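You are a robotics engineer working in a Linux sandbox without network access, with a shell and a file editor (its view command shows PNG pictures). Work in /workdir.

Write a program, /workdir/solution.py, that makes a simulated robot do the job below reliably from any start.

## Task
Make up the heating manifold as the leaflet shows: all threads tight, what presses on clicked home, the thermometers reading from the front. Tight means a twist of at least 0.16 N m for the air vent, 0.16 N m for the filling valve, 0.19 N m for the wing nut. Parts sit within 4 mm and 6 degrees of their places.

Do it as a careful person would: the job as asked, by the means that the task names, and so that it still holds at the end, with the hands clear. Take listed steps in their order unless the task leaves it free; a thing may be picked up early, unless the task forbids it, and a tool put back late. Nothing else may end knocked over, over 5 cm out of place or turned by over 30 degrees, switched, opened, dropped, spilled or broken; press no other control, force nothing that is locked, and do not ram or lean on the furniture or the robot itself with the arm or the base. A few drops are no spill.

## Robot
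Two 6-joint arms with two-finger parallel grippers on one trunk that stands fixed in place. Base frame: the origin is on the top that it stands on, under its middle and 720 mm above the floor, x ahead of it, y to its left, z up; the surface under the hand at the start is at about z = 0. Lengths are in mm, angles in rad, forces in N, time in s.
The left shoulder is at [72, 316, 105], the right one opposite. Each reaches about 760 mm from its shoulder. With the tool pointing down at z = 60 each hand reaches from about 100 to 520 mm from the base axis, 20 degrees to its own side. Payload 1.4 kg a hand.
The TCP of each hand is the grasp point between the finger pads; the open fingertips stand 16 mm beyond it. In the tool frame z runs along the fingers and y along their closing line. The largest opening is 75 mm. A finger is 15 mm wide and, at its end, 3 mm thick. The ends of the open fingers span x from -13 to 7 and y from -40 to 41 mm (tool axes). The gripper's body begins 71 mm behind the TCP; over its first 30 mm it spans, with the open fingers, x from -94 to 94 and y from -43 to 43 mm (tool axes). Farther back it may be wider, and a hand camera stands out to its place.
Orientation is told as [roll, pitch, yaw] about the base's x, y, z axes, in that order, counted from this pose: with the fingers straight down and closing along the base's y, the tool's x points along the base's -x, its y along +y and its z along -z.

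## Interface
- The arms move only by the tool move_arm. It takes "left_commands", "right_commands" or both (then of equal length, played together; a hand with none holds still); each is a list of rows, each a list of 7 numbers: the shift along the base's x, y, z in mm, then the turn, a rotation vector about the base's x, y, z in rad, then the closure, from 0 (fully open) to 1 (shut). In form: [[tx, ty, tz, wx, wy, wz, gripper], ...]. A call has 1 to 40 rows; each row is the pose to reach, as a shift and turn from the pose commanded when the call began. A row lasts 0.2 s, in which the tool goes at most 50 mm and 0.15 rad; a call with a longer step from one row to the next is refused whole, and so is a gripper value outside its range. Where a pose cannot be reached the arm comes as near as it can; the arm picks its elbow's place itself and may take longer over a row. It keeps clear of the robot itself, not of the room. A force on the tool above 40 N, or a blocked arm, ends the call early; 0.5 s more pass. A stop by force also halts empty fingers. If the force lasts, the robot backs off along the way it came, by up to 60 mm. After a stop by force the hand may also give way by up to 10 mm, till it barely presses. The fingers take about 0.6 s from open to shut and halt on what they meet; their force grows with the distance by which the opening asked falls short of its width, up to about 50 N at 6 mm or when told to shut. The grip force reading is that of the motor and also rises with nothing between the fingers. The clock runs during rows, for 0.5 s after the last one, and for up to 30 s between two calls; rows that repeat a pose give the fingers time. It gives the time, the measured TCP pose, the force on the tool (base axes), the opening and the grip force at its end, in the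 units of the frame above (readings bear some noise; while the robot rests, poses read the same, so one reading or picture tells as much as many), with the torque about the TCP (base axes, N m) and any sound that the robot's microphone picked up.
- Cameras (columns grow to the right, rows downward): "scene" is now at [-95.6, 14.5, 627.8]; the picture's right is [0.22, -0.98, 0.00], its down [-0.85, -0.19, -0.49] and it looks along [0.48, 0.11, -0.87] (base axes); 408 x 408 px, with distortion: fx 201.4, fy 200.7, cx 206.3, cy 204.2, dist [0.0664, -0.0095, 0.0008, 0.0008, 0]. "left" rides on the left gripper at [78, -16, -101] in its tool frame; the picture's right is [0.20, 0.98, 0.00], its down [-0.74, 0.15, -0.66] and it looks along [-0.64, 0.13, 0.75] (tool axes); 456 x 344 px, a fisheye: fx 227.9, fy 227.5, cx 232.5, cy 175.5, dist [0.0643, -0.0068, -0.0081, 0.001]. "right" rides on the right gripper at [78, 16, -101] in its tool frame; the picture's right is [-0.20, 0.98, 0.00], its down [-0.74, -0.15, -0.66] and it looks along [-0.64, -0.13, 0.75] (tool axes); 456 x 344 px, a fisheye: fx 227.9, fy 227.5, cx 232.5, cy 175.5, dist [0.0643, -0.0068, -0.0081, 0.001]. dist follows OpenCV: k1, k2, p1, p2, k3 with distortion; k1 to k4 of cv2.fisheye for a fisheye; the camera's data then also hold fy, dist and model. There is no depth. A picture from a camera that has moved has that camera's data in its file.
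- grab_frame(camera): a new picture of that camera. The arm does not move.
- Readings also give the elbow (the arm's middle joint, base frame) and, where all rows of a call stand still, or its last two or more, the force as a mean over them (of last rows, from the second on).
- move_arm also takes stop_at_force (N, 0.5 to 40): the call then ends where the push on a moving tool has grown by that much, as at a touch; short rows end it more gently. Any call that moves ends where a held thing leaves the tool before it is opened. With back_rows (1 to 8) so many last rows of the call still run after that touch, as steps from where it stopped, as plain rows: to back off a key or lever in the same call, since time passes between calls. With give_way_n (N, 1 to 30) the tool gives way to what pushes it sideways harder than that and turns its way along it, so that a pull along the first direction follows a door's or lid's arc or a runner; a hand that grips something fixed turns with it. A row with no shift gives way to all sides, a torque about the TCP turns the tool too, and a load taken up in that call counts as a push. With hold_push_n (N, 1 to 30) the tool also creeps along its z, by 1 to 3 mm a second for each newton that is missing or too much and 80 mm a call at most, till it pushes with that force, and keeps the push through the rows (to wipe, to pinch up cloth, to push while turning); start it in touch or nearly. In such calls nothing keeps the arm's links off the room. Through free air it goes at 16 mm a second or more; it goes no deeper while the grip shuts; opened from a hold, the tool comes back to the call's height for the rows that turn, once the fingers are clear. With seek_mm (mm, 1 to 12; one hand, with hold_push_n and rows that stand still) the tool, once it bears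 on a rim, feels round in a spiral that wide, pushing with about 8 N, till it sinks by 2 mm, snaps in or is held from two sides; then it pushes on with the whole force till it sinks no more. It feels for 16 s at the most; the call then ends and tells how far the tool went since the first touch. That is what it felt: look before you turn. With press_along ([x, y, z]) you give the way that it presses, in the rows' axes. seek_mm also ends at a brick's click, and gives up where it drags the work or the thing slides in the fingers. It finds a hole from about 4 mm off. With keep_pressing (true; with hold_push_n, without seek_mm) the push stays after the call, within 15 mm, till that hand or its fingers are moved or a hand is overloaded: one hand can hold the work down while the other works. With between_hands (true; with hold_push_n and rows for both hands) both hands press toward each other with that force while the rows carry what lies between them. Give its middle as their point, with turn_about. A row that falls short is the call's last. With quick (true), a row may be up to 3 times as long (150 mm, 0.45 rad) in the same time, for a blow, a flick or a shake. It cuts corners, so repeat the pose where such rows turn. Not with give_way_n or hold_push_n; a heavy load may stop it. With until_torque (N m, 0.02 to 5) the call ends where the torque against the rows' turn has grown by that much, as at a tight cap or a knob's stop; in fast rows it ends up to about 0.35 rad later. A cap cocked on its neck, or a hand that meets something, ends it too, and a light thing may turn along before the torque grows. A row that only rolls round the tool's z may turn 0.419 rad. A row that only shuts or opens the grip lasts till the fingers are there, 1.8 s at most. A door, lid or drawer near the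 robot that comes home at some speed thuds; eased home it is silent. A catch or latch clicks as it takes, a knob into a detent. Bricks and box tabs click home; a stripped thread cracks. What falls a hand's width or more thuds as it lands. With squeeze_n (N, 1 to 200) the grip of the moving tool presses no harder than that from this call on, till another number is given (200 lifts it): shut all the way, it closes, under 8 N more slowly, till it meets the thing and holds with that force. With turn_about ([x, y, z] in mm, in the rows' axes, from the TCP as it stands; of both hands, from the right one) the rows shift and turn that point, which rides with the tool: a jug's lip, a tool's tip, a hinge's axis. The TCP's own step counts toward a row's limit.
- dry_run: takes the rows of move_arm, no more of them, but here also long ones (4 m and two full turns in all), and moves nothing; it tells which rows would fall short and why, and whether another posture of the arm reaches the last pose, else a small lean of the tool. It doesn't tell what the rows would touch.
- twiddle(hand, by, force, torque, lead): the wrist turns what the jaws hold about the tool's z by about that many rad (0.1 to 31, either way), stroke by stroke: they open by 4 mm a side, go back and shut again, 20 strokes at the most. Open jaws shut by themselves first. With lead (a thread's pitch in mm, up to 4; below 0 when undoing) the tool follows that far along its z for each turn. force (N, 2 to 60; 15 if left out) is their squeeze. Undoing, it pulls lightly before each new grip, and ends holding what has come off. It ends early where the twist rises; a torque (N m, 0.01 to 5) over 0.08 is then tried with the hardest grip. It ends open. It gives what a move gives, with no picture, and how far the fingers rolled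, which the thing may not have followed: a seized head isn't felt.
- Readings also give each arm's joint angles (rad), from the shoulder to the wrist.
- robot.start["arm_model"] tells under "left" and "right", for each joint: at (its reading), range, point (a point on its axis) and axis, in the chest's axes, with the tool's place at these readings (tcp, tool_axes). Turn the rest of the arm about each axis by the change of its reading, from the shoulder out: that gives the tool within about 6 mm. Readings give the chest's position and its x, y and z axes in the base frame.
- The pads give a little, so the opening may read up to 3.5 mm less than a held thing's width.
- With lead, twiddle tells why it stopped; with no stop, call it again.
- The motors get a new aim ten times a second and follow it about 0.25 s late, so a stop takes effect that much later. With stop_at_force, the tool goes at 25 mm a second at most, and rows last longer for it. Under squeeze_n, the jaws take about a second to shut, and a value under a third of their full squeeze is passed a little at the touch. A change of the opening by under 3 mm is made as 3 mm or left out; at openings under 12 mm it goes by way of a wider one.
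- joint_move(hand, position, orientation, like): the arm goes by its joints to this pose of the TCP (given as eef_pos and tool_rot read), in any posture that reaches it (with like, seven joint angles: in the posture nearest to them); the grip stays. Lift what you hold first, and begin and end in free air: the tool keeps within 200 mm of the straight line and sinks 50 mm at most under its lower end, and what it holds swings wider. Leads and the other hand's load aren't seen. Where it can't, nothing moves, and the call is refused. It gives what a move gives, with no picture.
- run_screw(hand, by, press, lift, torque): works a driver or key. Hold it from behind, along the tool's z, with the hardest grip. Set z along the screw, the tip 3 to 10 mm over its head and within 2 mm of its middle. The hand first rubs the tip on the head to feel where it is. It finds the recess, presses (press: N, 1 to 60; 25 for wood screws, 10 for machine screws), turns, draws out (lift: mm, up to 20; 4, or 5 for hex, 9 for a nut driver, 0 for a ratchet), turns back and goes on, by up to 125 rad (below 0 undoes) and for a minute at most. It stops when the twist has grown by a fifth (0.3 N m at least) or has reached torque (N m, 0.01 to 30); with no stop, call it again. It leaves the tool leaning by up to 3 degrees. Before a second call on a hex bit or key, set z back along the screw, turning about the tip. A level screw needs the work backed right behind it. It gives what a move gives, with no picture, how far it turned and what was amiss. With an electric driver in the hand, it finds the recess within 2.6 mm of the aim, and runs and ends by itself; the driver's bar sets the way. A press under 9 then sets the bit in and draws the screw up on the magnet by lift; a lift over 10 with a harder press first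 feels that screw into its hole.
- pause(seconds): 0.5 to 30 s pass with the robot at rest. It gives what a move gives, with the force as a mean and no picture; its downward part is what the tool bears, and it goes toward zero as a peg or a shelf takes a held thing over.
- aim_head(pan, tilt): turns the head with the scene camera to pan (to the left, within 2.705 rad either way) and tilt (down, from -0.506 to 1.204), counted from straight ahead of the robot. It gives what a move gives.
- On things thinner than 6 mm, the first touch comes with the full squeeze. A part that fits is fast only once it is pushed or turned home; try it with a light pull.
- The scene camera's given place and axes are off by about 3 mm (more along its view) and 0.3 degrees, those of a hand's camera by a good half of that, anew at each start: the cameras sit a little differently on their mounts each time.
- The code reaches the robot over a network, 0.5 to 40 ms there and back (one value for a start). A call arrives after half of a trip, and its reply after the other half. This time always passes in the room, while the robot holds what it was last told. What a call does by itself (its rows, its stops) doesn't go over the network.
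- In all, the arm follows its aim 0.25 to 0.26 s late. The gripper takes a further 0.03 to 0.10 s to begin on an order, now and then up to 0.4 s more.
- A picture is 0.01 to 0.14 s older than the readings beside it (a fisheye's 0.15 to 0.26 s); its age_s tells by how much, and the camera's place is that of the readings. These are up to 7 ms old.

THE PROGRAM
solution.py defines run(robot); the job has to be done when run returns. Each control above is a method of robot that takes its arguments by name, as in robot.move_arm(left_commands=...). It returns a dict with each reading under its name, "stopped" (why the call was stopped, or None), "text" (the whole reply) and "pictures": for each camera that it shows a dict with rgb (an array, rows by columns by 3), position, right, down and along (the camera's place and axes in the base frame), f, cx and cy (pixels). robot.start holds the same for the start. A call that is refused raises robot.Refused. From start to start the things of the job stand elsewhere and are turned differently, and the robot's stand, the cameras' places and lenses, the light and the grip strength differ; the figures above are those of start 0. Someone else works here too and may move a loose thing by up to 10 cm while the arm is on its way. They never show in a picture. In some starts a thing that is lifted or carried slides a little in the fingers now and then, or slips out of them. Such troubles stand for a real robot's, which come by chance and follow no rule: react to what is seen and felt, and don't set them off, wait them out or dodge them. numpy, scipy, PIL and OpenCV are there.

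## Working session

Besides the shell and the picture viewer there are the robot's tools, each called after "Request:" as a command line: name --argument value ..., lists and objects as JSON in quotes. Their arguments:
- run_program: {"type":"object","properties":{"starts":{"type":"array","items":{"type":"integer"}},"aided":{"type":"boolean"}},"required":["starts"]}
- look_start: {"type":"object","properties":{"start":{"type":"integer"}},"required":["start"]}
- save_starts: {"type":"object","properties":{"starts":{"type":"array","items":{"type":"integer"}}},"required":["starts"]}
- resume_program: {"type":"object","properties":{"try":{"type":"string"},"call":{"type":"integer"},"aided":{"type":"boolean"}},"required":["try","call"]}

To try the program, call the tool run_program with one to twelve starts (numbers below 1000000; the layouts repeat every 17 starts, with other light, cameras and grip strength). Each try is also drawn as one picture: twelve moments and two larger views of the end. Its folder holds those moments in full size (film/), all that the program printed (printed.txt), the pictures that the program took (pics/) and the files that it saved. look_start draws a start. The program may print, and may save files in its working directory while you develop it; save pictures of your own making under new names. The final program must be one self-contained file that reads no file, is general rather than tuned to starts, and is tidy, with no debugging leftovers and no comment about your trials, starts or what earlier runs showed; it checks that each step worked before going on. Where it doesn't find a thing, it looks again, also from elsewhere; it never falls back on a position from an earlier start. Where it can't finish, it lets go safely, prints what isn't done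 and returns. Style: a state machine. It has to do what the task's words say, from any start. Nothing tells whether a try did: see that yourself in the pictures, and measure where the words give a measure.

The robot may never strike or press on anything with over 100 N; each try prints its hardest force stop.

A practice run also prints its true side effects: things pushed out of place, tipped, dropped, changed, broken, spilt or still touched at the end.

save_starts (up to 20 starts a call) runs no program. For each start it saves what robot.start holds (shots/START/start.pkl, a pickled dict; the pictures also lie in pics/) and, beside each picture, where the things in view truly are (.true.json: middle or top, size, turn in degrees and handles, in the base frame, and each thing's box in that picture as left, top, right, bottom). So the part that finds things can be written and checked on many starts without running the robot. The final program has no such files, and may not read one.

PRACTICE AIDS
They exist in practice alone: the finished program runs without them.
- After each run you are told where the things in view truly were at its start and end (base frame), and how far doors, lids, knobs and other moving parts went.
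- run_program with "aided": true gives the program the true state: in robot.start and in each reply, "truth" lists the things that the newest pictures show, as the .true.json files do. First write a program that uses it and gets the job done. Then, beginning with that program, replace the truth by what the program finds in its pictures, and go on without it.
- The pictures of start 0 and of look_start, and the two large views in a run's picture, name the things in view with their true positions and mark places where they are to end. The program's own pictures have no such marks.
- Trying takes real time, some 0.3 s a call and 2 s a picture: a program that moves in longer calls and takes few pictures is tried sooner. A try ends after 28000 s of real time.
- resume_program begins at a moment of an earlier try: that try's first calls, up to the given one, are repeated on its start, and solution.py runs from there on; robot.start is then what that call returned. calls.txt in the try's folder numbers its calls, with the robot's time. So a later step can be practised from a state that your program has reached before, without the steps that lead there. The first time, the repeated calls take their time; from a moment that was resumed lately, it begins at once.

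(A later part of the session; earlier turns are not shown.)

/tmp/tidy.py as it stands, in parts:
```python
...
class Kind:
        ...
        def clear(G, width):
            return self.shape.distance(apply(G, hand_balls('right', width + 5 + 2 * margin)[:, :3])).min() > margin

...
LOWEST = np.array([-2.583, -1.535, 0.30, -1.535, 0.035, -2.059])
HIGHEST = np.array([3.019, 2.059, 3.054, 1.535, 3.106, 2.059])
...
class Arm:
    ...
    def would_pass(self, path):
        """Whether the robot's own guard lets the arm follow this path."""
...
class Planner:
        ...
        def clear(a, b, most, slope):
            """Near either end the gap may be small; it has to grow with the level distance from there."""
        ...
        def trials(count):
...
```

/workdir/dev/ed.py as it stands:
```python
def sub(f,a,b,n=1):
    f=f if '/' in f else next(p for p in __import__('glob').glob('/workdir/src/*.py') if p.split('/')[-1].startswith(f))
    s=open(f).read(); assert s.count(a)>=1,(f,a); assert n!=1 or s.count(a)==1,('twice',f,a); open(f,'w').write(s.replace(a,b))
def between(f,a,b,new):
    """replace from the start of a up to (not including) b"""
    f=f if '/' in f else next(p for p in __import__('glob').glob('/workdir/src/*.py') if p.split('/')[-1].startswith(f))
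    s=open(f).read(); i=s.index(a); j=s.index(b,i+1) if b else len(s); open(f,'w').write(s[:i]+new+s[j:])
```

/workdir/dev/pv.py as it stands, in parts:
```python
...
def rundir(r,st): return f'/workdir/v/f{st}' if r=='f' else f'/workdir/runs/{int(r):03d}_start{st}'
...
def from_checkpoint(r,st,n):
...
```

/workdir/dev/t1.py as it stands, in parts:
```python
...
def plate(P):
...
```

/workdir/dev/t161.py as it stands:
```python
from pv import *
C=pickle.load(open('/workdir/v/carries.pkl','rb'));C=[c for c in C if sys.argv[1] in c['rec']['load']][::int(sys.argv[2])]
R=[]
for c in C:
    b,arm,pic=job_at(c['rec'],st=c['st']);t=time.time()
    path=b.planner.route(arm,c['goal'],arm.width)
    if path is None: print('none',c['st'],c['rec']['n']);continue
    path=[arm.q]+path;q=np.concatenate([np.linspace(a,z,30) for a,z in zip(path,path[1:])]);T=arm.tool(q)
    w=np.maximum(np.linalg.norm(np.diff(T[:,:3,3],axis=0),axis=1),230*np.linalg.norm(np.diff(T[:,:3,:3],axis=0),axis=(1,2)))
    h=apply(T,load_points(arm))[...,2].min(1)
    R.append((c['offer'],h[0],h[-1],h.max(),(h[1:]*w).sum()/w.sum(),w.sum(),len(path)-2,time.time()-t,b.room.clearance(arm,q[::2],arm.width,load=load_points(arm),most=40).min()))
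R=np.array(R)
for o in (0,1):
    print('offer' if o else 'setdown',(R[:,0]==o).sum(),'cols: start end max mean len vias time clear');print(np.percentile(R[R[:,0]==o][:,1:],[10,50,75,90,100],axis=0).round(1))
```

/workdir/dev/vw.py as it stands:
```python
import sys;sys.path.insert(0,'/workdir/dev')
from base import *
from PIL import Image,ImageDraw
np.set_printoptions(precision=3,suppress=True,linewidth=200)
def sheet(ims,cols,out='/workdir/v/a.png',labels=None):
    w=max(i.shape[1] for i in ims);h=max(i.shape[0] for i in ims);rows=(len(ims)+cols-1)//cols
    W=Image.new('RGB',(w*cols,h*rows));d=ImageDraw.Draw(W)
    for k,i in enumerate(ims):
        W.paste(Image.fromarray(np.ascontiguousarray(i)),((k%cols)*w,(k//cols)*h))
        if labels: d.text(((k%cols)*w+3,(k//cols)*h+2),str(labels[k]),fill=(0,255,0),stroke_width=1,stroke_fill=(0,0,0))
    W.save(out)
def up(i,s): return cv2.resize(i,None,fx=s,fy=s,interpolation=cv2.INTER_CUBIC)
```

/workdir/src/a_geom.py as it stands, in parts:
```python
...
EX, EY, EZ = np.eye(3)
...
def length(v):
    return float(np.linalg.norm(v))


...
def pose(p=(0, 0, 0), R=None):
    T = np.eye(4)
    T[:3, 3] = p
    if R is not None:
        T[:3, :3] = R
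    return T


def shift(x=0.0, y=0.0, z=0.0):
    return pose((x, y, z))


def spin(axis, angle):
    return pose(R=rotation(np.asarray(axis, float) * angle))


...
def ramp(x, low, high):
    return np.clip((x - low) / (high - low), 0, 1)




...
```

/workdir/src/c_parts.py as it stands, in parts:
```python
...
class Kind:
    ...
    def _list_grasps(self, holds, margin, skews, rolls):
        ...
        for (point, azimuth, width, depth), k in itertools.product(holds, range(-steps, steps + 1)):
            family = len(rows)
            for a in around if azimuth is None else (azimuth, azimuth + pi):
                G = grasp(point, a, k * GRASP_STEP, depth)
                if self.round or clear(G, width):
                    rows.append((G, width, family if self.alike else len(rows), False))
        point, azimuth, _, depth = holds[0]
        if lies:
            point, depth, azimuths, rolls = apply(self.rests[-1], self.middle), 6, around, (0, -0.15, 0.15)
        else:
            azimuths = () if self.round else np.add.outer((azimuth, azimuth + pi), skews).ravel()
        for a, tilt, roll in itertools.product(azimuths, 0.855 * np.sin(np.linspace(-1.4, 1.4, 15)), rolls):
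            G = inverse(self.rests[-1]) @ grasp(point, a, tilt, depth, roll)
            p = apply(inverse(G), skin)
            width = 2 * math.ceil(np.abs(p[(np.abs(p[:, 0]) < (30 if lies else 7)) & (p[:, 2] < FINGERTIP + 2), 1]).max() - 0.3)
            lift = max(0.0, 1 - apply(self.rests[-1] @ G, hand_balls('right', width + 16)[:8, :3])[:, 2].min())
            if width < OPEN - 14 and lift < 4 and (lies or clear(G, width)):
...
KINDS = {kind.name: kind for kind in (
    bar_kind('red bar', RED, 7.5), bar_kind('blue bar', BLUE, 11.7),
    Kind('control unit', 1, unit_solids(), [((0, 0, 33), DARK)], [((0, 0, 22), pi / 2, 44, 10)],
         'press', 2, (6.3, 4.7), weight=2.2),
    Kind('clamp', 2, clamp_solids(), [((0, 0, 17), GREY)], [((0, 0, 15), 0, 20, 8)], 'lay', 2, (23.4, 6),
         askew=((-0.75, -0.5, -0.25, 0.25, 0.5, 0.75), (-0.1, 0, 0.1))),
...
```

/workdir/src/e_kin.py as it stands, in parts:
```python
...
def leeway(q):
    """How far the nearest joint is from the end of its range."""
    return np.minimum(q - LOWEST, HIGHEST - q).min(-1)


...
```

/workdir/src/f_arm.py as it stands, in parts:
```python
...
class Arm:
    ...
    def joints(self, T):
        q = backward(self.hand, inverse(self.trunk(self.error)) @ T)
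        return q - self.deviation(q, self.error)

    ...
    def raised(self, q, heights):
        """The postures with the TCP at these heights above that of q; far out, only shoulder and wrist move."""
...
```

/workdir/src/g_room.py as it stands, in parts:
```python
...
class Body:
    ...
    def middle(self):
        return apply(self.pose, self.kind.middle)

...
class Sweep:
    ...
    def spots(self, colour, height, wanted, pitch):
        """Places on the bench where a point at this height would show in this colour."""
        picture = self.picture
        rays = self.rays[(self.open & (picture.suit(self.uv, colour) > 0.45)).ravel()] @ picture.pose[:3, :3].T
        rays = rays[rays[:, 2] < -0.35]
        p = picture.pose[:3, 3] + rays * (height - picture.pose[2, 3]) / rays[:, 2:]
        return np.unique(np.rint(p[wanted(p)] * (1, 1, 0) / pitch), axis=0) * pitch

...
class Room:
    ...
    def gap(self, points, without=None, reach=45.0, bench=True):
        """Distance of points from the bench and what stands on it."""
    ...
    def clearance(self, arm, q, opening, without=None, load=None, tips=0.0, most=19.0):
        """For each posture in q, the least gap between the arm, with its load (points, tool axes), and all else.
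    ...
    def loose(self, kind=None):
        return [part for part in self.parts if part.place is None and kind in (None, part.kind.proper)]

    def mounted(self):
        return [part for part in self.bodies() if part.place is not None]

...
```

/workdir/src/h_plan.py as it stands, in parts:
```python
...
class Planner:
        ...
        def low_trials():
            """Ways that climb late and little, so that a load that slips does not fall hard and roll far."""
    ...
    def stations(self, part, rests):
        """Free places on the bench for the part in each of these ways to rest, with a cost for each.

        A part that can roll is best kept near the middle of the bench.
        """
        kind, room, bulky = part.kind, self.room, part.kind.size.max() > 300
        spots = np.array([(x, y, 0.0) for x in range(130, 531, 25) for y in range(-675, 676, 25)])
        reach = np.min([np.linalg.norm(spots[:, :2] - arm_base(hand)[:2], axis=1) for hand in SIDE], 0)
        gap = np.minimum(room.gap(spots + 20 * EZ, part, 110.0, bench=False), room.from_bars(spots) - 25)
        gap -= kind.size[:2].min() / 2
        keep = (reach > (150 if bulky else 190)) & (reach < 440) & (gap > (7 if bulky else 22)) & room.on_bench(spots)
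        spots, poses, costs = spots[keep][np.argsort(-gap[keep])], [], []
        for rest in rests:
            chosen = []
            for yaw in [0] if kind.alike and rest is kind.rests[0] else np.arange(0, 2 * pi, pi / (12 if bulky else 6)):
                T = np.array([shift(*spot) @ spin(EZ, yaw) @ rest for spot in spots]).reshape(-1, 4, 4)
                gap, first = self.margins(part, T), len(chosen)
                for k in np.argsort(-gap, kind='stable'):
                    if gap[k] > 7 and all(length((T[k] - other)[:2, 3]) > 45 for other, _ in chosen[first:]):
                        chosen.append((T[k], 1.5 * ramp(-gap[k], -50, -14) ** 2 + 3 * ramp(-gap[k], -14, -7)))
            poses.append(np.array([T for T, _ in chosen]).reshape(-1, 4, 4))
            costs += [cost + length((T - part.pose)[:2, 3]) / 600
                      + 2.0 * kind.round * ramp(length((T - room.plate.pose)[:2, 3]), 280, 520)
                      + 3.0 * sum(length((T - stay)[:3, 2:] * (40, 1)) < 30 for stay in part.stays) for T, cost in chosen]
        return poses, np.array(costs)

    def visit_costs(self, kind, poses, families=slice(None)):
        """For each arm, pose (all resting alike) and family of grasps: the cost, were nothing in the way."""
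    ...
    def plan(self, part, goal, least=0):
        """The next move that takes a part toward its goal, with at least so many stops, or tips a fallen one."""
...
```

View /workdir/v/a.png

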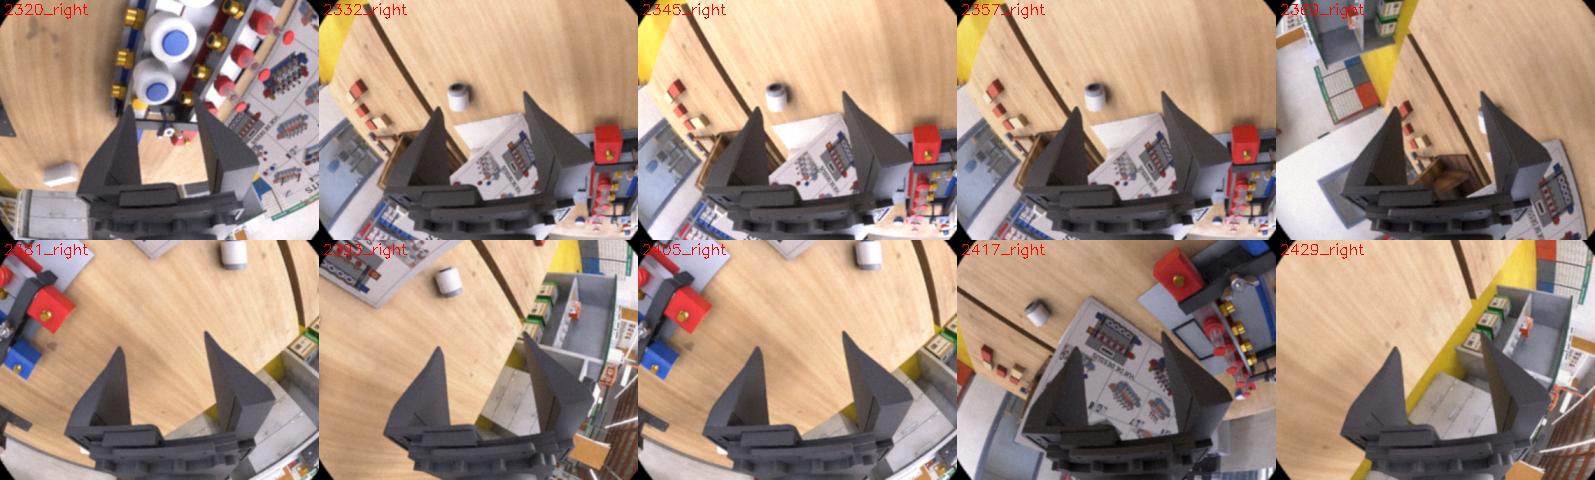

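```bash
cd /workdir/dev; cat > t165.py <<'E'
from pv import *
b=from_checkpoint(23,96,2075);p=next(p for p in b.room.loose(KINDS['actuator']) if p.middle[0]>690);T0=p.pose;pl=next(x for x in b.places if not x.done and x.kind is p.kind)
b.room.leaflet.pose=shift(593,-156)@spin(EZ,0.06);K=p.kind;arm=b.arms[0]
print(len(K.grasps),K.loose.sum())
for d in ((0,0),(3,2),(8,2),(12,2),(16,2),(20,2),(3,8),(3,16),(10,16)):
    p.pose=shift(*d)@T0;m=b.planner.plan(p,pl.pose(b.room.plate))
    v=b.planner.visit_costs(K,p.pose[None])[0,0];ok=np.nonzero(v<np.inf)[0];G=K.first[ok];q=arm.joints(p.pose@K.grasps[G])
    c=np.array([[b.room.clearance(arm,arm.raised(x,(h,)),min(w+14,75),None,tips=6.0)[0] for h in (0,15,30,45)]+[leeway(arm.raised(x,(0,45))).min()*100] for x,w in zip(q,K.widths[G])]).reshape(-1,5)
    print(d,m and round(float(m.cost),1),len(ok),'best',c[np.argsort(-c.min(1))[:3]].round(0).tolist(),flush=True)
E
python3 t165.py
```

```text
1968 1080
(0, 0) 25.2 11 best [[6.0, 8.0, 9.0, 11.0, 25.0], [3.0, 5.0, 7.0, 9.0, 33.0], [5.0, 2.0, 6.0, 6.0, 30.0]]
(3, 2) 26.2 9 best [[4.0, 6.0, 8.0, 9.0, 18.0], [2.0, 2.0, 5.0, 6.0, 27.0], [6.0, 6.0, 3.0, 2.0, 35.0]]
(8, 2) 28.6 5 best [[6.0, 2.0, 6.0, 6.0, 13.0], [7.0, 8.0, 2.0, -0.0, 15.0], [6.0, 4.0, -0.0, 4.0, 6.0]]
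(12, 2) 26.5 2 best [[6.0, 6.0, 6.0, 3.0, 10.0], [7.0, 8.0, 0.0, -1.0, 11.0]]
(16, 2) None 0 best []
(20, 2) None 0 best []
(3, 8) None 11 best [[1.0, 1.0, 1.0, 3.0, 28.0], [1.0, 1.0, 1.0, 1.0, 8.0], [-0.0, 1.0, 3.0, 5.0, 23.0]]
(3, 16) None 11 best [[3.0, 0.0, -1.0, 2.0, 35.0], [-1.0, 1.0, -1.0, -1.0, 27.0], [-1.0, -1.0, -1.0, -1.0, 32.0]]
(10, 16) None 5 best [[6.0, 1.0, -1.0, -1.0, 18.0], [-1.0, -0.0, -1.0, -1.0, 13.0], [-3.0, -3.0, -3.0, -3.0, 25.0]]
```

```bash
cd /workdir; PYTHONPATH=dev python3 - <<'E'
from ed import *
sub('c',"6, around, (0, -0.15, 0.15)","6, around, (0, -0.15, 0.15, -0.32, 0.32)")
E
cd dev; time python3 t165.py; sed -n 92,100p ../src/c_parts.py; cat t148.py | head -30
```

```text
2688 1800
(0, 0) 25.2 24 best [[6.0, 8.0, 9.0, 11.0, 25.0], [7.0, 6.0, 6.0, 17.0, 18.0], [3.0, 3.0, 7.0, 7.0, 31.0]]
(3, 2) 26.2 22 best [[7.0, 6.0, 6.0, 16.0, 9.0], [4.0, 6.0, 8.0, 9.0, 18.0], [2.0, 2.0, 5.0, 6.0, 27.0]]
(8, 2) 25.9 15 best [[5.0, 5.0, 5.0, 3.0, 42.0], [8.0, 7.0, 7.0, 3.0, 24.0], [8.0, 2.0, 2.0, 5.0, 37.0]]
(12, 2) 25.8 10 best [[7.0, 8.0, 8.0, 6.0, 12.0], [5.0, 5.0, 5.0, 5.0, 36.0], [6.0, 6.0, 6.0, 3.0, 10.0]]
(16, 2) 28.1 4 best [[8.0, 8.0, 2.0, 3.0, 18.0], [1.0, 6.0, 6.0, 5.0, 27.0], [4.0, 1.0, 0.0, -1.0, 13.0]]
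(20, 2) None 2 best [[2.0, -0.0, -1.0, -1.0, 17.0], [-2.0, 4.0, 6.0, 6.0, 16.0]]
(3, 8) 26.3 24 best [[7.0, 6.0, 6.0, 11.0, 17.0], [1.0, 1.0, 1.0, 3.0, 28.0], [1.0, 1.0, 1.0, 1.0, 8.0]]
(3, 16) 29.1 25 best [[4.0, 1.0, 3.0, 3.0, 24.0], [3.0, 0.0, -1.0, 2.0, 35.0], [-1.0, 1.0, -1.0, -1.0, 27.0]]
(10, 16) None 15 best [[7.0, 5.0, -0.0, 1.0, 15.0], [5.0, 5.0, -0.0, 1.0, 39.0], [6.0, 1.0, -1.0, -1.0, 18.0]]
def grasp(point, azimuth, tilt, depth, roll=0.0):
    """The tool pose that has this point of a part between the pads, depth behind the fingertips."""
    return (shift(*point) @ spin(EZ, azimuth) @ pose(R=TOOL_DOWN) @ spin(EY, tilt) @ spin(EX, roll)
            @ shift(depth / 4 - 2, 0, depth - FINGERTIP))


class Kind:
    """One sort of part: its shape, how it can lie, where it can be held, and how it is joined.

import sys
src=sys.argv[1]
t=open('tk.py').read().replace('/workdir/src/',f'/workdir/{src}/');exec(t);exec(open('pv.py').read().replace('from tk import *',''))
import re
for r,st in ((22,68),(22,69),(22,70),(20,54),(22,72),(22,73),(22,74),(22,75),(22,76),(22,77),(20,61),(22,79),(20,63),(20,64),(22,82),(20,66),(22,84)):
    cks=sorted(int(f[-8:-4]) for f in glob.glob(rundir(r,st)+'/ck_*.bin'));out=[]
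    for n in cks[:5]:
        b=from_checkpoint(r,st,n);place=next((p for p in b.places if not p.done),None)
        best=None;t0=time.time()
        for part in b.room.loose(place.kind):
            if part.merit<0.3: continue
            m=b.planner.plan(part,place.pose(b.room.plate))
            if m and (best is None or m.cost<best.cost): best=m
        out.append('%s %s'%(place.label.split()[-1][:4],'NONE' if best is None else '%.1f%s%s'%(best.cost,'L'*int(place.kind.loose[best.number]),'*'*(best.stops is None)))+' %.0fs'%(time.time()-t0))
    print(st%17,' | '.join(out),flush=True)
real	0m26.022s
user	0m23.344s
sys	0m1.497s
```

```bash
cd /workdir; PYTHONPATH=dev python3 - <<'E'
from ed import *
sub('h',"A part that can roll is best kept near the middle of the bench.","A part that can roll is best kept near the middle of the bench, once the bars no longer need the room there.")
sub('h','''        spots, poses, costs = spots[keep][np.argsort(-gap[keep])], [], []
''','''        spots, poses, costs = spots[keep][np.argsort(-gap[keep])], [], []
        central = kind.round and len(room.mounted()) > 2
''')
sub('h',"+ 2.0 * kind.round * ramp(","+ 2.0 * central * ramp(")
E
cd dev; cat > t167.py <<'E'
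import sys
src=sys.argv[1]
t=open('tk.py').read().replace('/workdir/src/',f'/workdir/{src}/');exec(t);exec(open('pv.py').read().replace('from tk import *',''))
for r,st in ((23,85),(23,87),(23,94),(23,96),(23,97),(23,100)):
    cks=sorted(int(f[-8:-4]) for f in glob.glob(rundir(r,st)+'/ck_*.bin'));out=[]
    b=from_checkpoint(r,st,cks[4])
    for part in b.room.loose():
        if part.merit<0.4 or part.pose[2,2]>0.7: continue
        place=next((p for p in b.places if p.kind is part.kind),None);t0=time.time()
        m=b.planner.plan(part,place.pose(b.room.plate))
        out.append('%s %s'%(part.kind.name[:2],'NONE' if m is None else '%.0f%s>%d'%(m.cost,'L'*int(place.kind.loose[m.number]),0 if m.stops is None else length((m.stops[0]-b.room.plate.pose)[:2,3])))+' %.0fs'%(time.time()-t0))
    print(st%17,'|'.join(out),flush=True)
E
python3 t167.py bak/src_r024 > /tmp/o.txt & python3 t167.py src > /tmp/n.txt; wait; paste -d'\n' /tmp/o.txt /tmp/n.txt
```

```text
0 ac 9>463 1s|ac 6>297 1s|ac 9>412 1s|ac 9>432 1s|ai 23L>389 1s|fi 10>409 1s|wi 12>319 6s|wi 9>322 2s
0 ac 9>254 1s|ac 6>262 1s|ac 9>248 1s|ac 9>248 1s|ai 24L>369 1s|fi 11>263 1s|wi 12>319 7s|wi 9>322 2s
2 ac 8>452 1s|ac 6>230 1s|ac 9>426 1s|ai 12>334 1s|fi 9>238 1s|wi 13>362 4s|wi 7>396 1s
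2 ac 9>214 1s|ac 6>230 1s|ac 9>214 1s|ai 12>279 1s|fi 9>238 1s|wi 13>362 5s|wi 7>396 2s
9 ac 10>357 1s|ac 7>451 1s|ac 8>300 1s|ac 11>390 0s|ai 7>334 1s|fi 7>302 0s|fl 14>374 1s|fl 14>399 1s|wi 14>313 1s|wi 13>374 2s
9 ac 10>309 1s|ac 7>300 1s|ac 8>300 1s|ac 11>296 1s|ai 7>263 1s|fi 7>266 1s|fl 14>270 1s|fl 15>271 1s|wi 14>313 1s|wi 13>374 2s
11 ac 6>421 1s|ac 9>202 1s|ac 24L>433 1s|ai 7>341 2s|fi 8>341 1s|fl 15>473 1s|wi NONE 1s
11 ac 7>290 1s|ac 9>202 2s|ac 25L>178 2s|ai 7>278 1s|fi 8>259 1s|fl 15>269 1s|wi NONE 1s
12 ac 9>452 1s|ac 8>477 1s|ac 10>358 1s|ai 10>336 1s|fi 11>452 1s|fl 13>330 1s|wi 9>418 3s|wi 8>290 2s
12 ac 9>290 1s|ac 9>287 1s|ac 10>310 1s|ai 10>284 2s|fi 11>214 1s|fl 13>224 1s|wi 9>418 3s|wi 8>290 2s
15 ac 9>321 1s|ac 11>302 1s|ac 9>387 1s|ac 9>379 1s|ai 9>342 1s|fi 10>447 1s|fl 12>380 1s|wi 9>473 2s|wi 27>310 3s
15 ac 10>269 1s|ac 11>308 2s|ac 9>279 1s|ac 9>269 1s|ai 9>255 2s|fi 10>269 1s|fl 13>271 1s|wi 9>473 2s|wi 27>310 3s
```

```bash
cd /workdir && rm -rf bak/src_r025 && cp -r src bak/src_r025 && python3 dev/tidy.py && python3 dev/lint.py solution.py; cp solution.py bak/tidy_r025.py; time python3 -c "import solution"; diff bak/tidy_r024.py solution.py | grep '^>' | cut -c1-140; df -h /workdir | tail -1
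```

```text
attrs never read set()
attrs never set set()
long lines 0 max 120 lines 3025
>             point, depth, azimuths, rolls = apply(self.rests[-1], self.middle), 6, around, (0, -0.15, 0.15, -0.32, 0.32)
>         def exposure(vias):
>             path = np.array([start, *vias, goal])
>             heights = arm.tool(np.linspace(path[:-1], path[1:], 5))[..., 2, 3]
>             return (heights ** 3).mean(0) @ (np.abs(np.diff(path, axis=0)) @ swing)
> 
>         def low_trials():
>             """Ways that climb late and little, so that a load that slips does not fall hard and roll far."""
>             ways, (first, last) = list(trials(0)), arm.tool(np.array([start, goal]))[:, 2, 3]
>             turns = [start + share * (goal - start) for share in (0.8, 0.6, 0.4)]
>             turns += [arm.joints(shift(x=-back) @ arm.tool(goal)) for back in (85, 115, 150)]
>             for via, cruise, over in itertools.product(turns, (0, 28), (20, 45, 70)):
>                 off, low, high, top = (lifted(q, z - arm.tool(q)[2, 3], False) for q, z in (
>                     (start, first + cruise), (via, first + cruise), (via, last + over), (goal, last + over)))
>                 ways += [[off] * (cruise > 0) + rest for rest in ([low, top], [low, high, top])]
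>             return sorted(ways, key=exposure)
> 
>         refusals, rounds = 0, [(30, 0.3, trials(8)), (16, 0.2, trials(40)), (8, 0.06, trials(40))]
>         if arm.load is not None and arm.load.kind.round:
>             rounds[0] = 19, 0.2, low_trials()
>         for most, slope, ways in rounds:
>             for vias in ways:
>         """Free places on the bench for the part in each of these ways to rest, with a cost for each.
> 
>         A part that can roll is best kept near the middle of the bench, once the bars no longer need the room there.
>         """
>         central = kind.round and len(room.mounted()) > 2
>                       + 2.0 * central * ramp(length((T - room.plate.pose)[:2, 3]), 280, 520)
>         """Takes the arm to a posture by a clear path; slowly, with a load that could roll away if it slipped."""
>         arm.follow(path, opening, step=18.0 if arm.load is not None and arm.load.kind.round else 44.0, halt=2)
>         fits = [fitted(kind, part.pose @ turn) for turn in kind.mix_ups[:1 if hidden else None]]
>         best = first = max(fits, key=lambda f: quality(f) * (1.25 if f is fits[0] and kind is not kind.proper else 1))
>         certain = part.place.threaded if part.place else kind.joint == 'lay' and self.room.afloat(part) > 15
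>         if not (self.locate(part, arm.look()) or self.room.doubted(part) or certain):
>         """How a part that was left on the manifold lies, relative to its place; None if it isn't made out there.
> 
>         One that was in its seat when the fingers opened can't have got back onto the rim.
>         """
>         starts = [to_camera @ shift(z=z) @ part.pose for z in ((0, 4) if place.fast else (0, 4, place.kind.entry))]
>         expected = length((fit.pose - starts[0])[:3, 3]) < (4 if place.fast else 7)
/dev/vda        252G  9.7G   72G  12% /
real	0m2.752s
user	0m2.481s
sys	0m0.061s
```

```bash
cd /workdir && PYTHONPATH=dev python3 - <<'E'
from ed import *
between('h','''        refusals, rounds = 0,''','''    def room_cost''','''        rounds = [(30, 0.3, trials(8)), (16, 0.2, trials(40)), (8, 0.06, trials(40))]
        if arm.load is not None and arm.load.kind.round:
            rounds[0] = 19, 0.2, low_trials()
        for most, slope, ways in rounds:
            paths = ([start, *(np.clip(q, LOWEST + 0.05, HIGHEST - 0.05) for q in vias), goal] for vias in ways)
            free = (path[1:] for path in paths if all(clear(a, b, most, slope) for a, b in zip(path, path[1:])))
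            for path in itertools.islice(free, 7):
                if arm.would_pass(path + list(beyond)):
                    return path
        return None

''')
E
cd dev && python3 t161.py "flow meter" 8; python3 t161.py "air vent" 4;  cd .. && rm -rf bak/src_r025 && cp -r src bak/src_r025 && python3 dev/tidy.py && python3 dev/lint.py solution.py; cp solution.py bak/tidy_r025.py
```

```text
setdown 9 cols: start end max mean len vias time clear
[[ 42.7  24.5  47.   37.5 268.3   0.8   0.3  20.6]
 [ 44.9  27.7  77.1  59.5 356.7   2.    0.4  25. ]
 [ 46.3  30.9  79.7  64.  784.7   3.    0.5  27.5]
 [ 48.4  31.  106.6  86.1 820.2   3.    0.9  30.7]
 [ 49.1  31.1 182.3 156.2 947.5   3.    1.1  31.7]]
offer 9 cols: start end max mean len vias time clear
[[  42.2   86.8  117.8   90.7  346.6    1.     0.9   18.4]
 [  43.6   88.6  137.1  109.8  617.6    2.     1.4   21. ]
 [  44.6   90.   174.4  115.1  872.2    3.     1.5   21. ]
 [  46.6   90.5  176.4  123.3 1114.6    4.     1.6   23.4]
 [  48.4   91.3  177.1  154.  1266.6    4.     1.7   25. ]]
setdown 11 cols: start end max mean len vias time clear
[[  35.5   21.7   37.    28.3  399.7    0.     0.2   20. ]
 [  40.6   25.2   42.    34.5  856.     2.     0.3   23.1]
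 [  41.6   27.8  109.7   86.  1021.4    2.     1.4   25.6]
 [  42.7   29.6  128.2  105.2 1121.1    2.     2.    27.7]
 [  43.3   29.9  150.   123.7 1246.2    2.     3.3   32.7]]
offer 4 cols: start end max mean len vias time clear
[[  37.8   84.4  162.5  144.2  665.2    2.     1.8   15.9]
 [  42.3   86.9  164.6  146.   904.3    2.     2.3   18.5]
 [  43.7   88.3  165.3  148.1 1105.5    2.     2.5   19.8]
 [  44.5   89.5  165.4  149.5 1131.3    2.     2.5   21.1]
 [  45.    90.4  165.5  150.4 1148.6    2.     2.6   22. ]]
attrs never read set()
attrs never set set()
long lines 0 max 120 lines 3022
```

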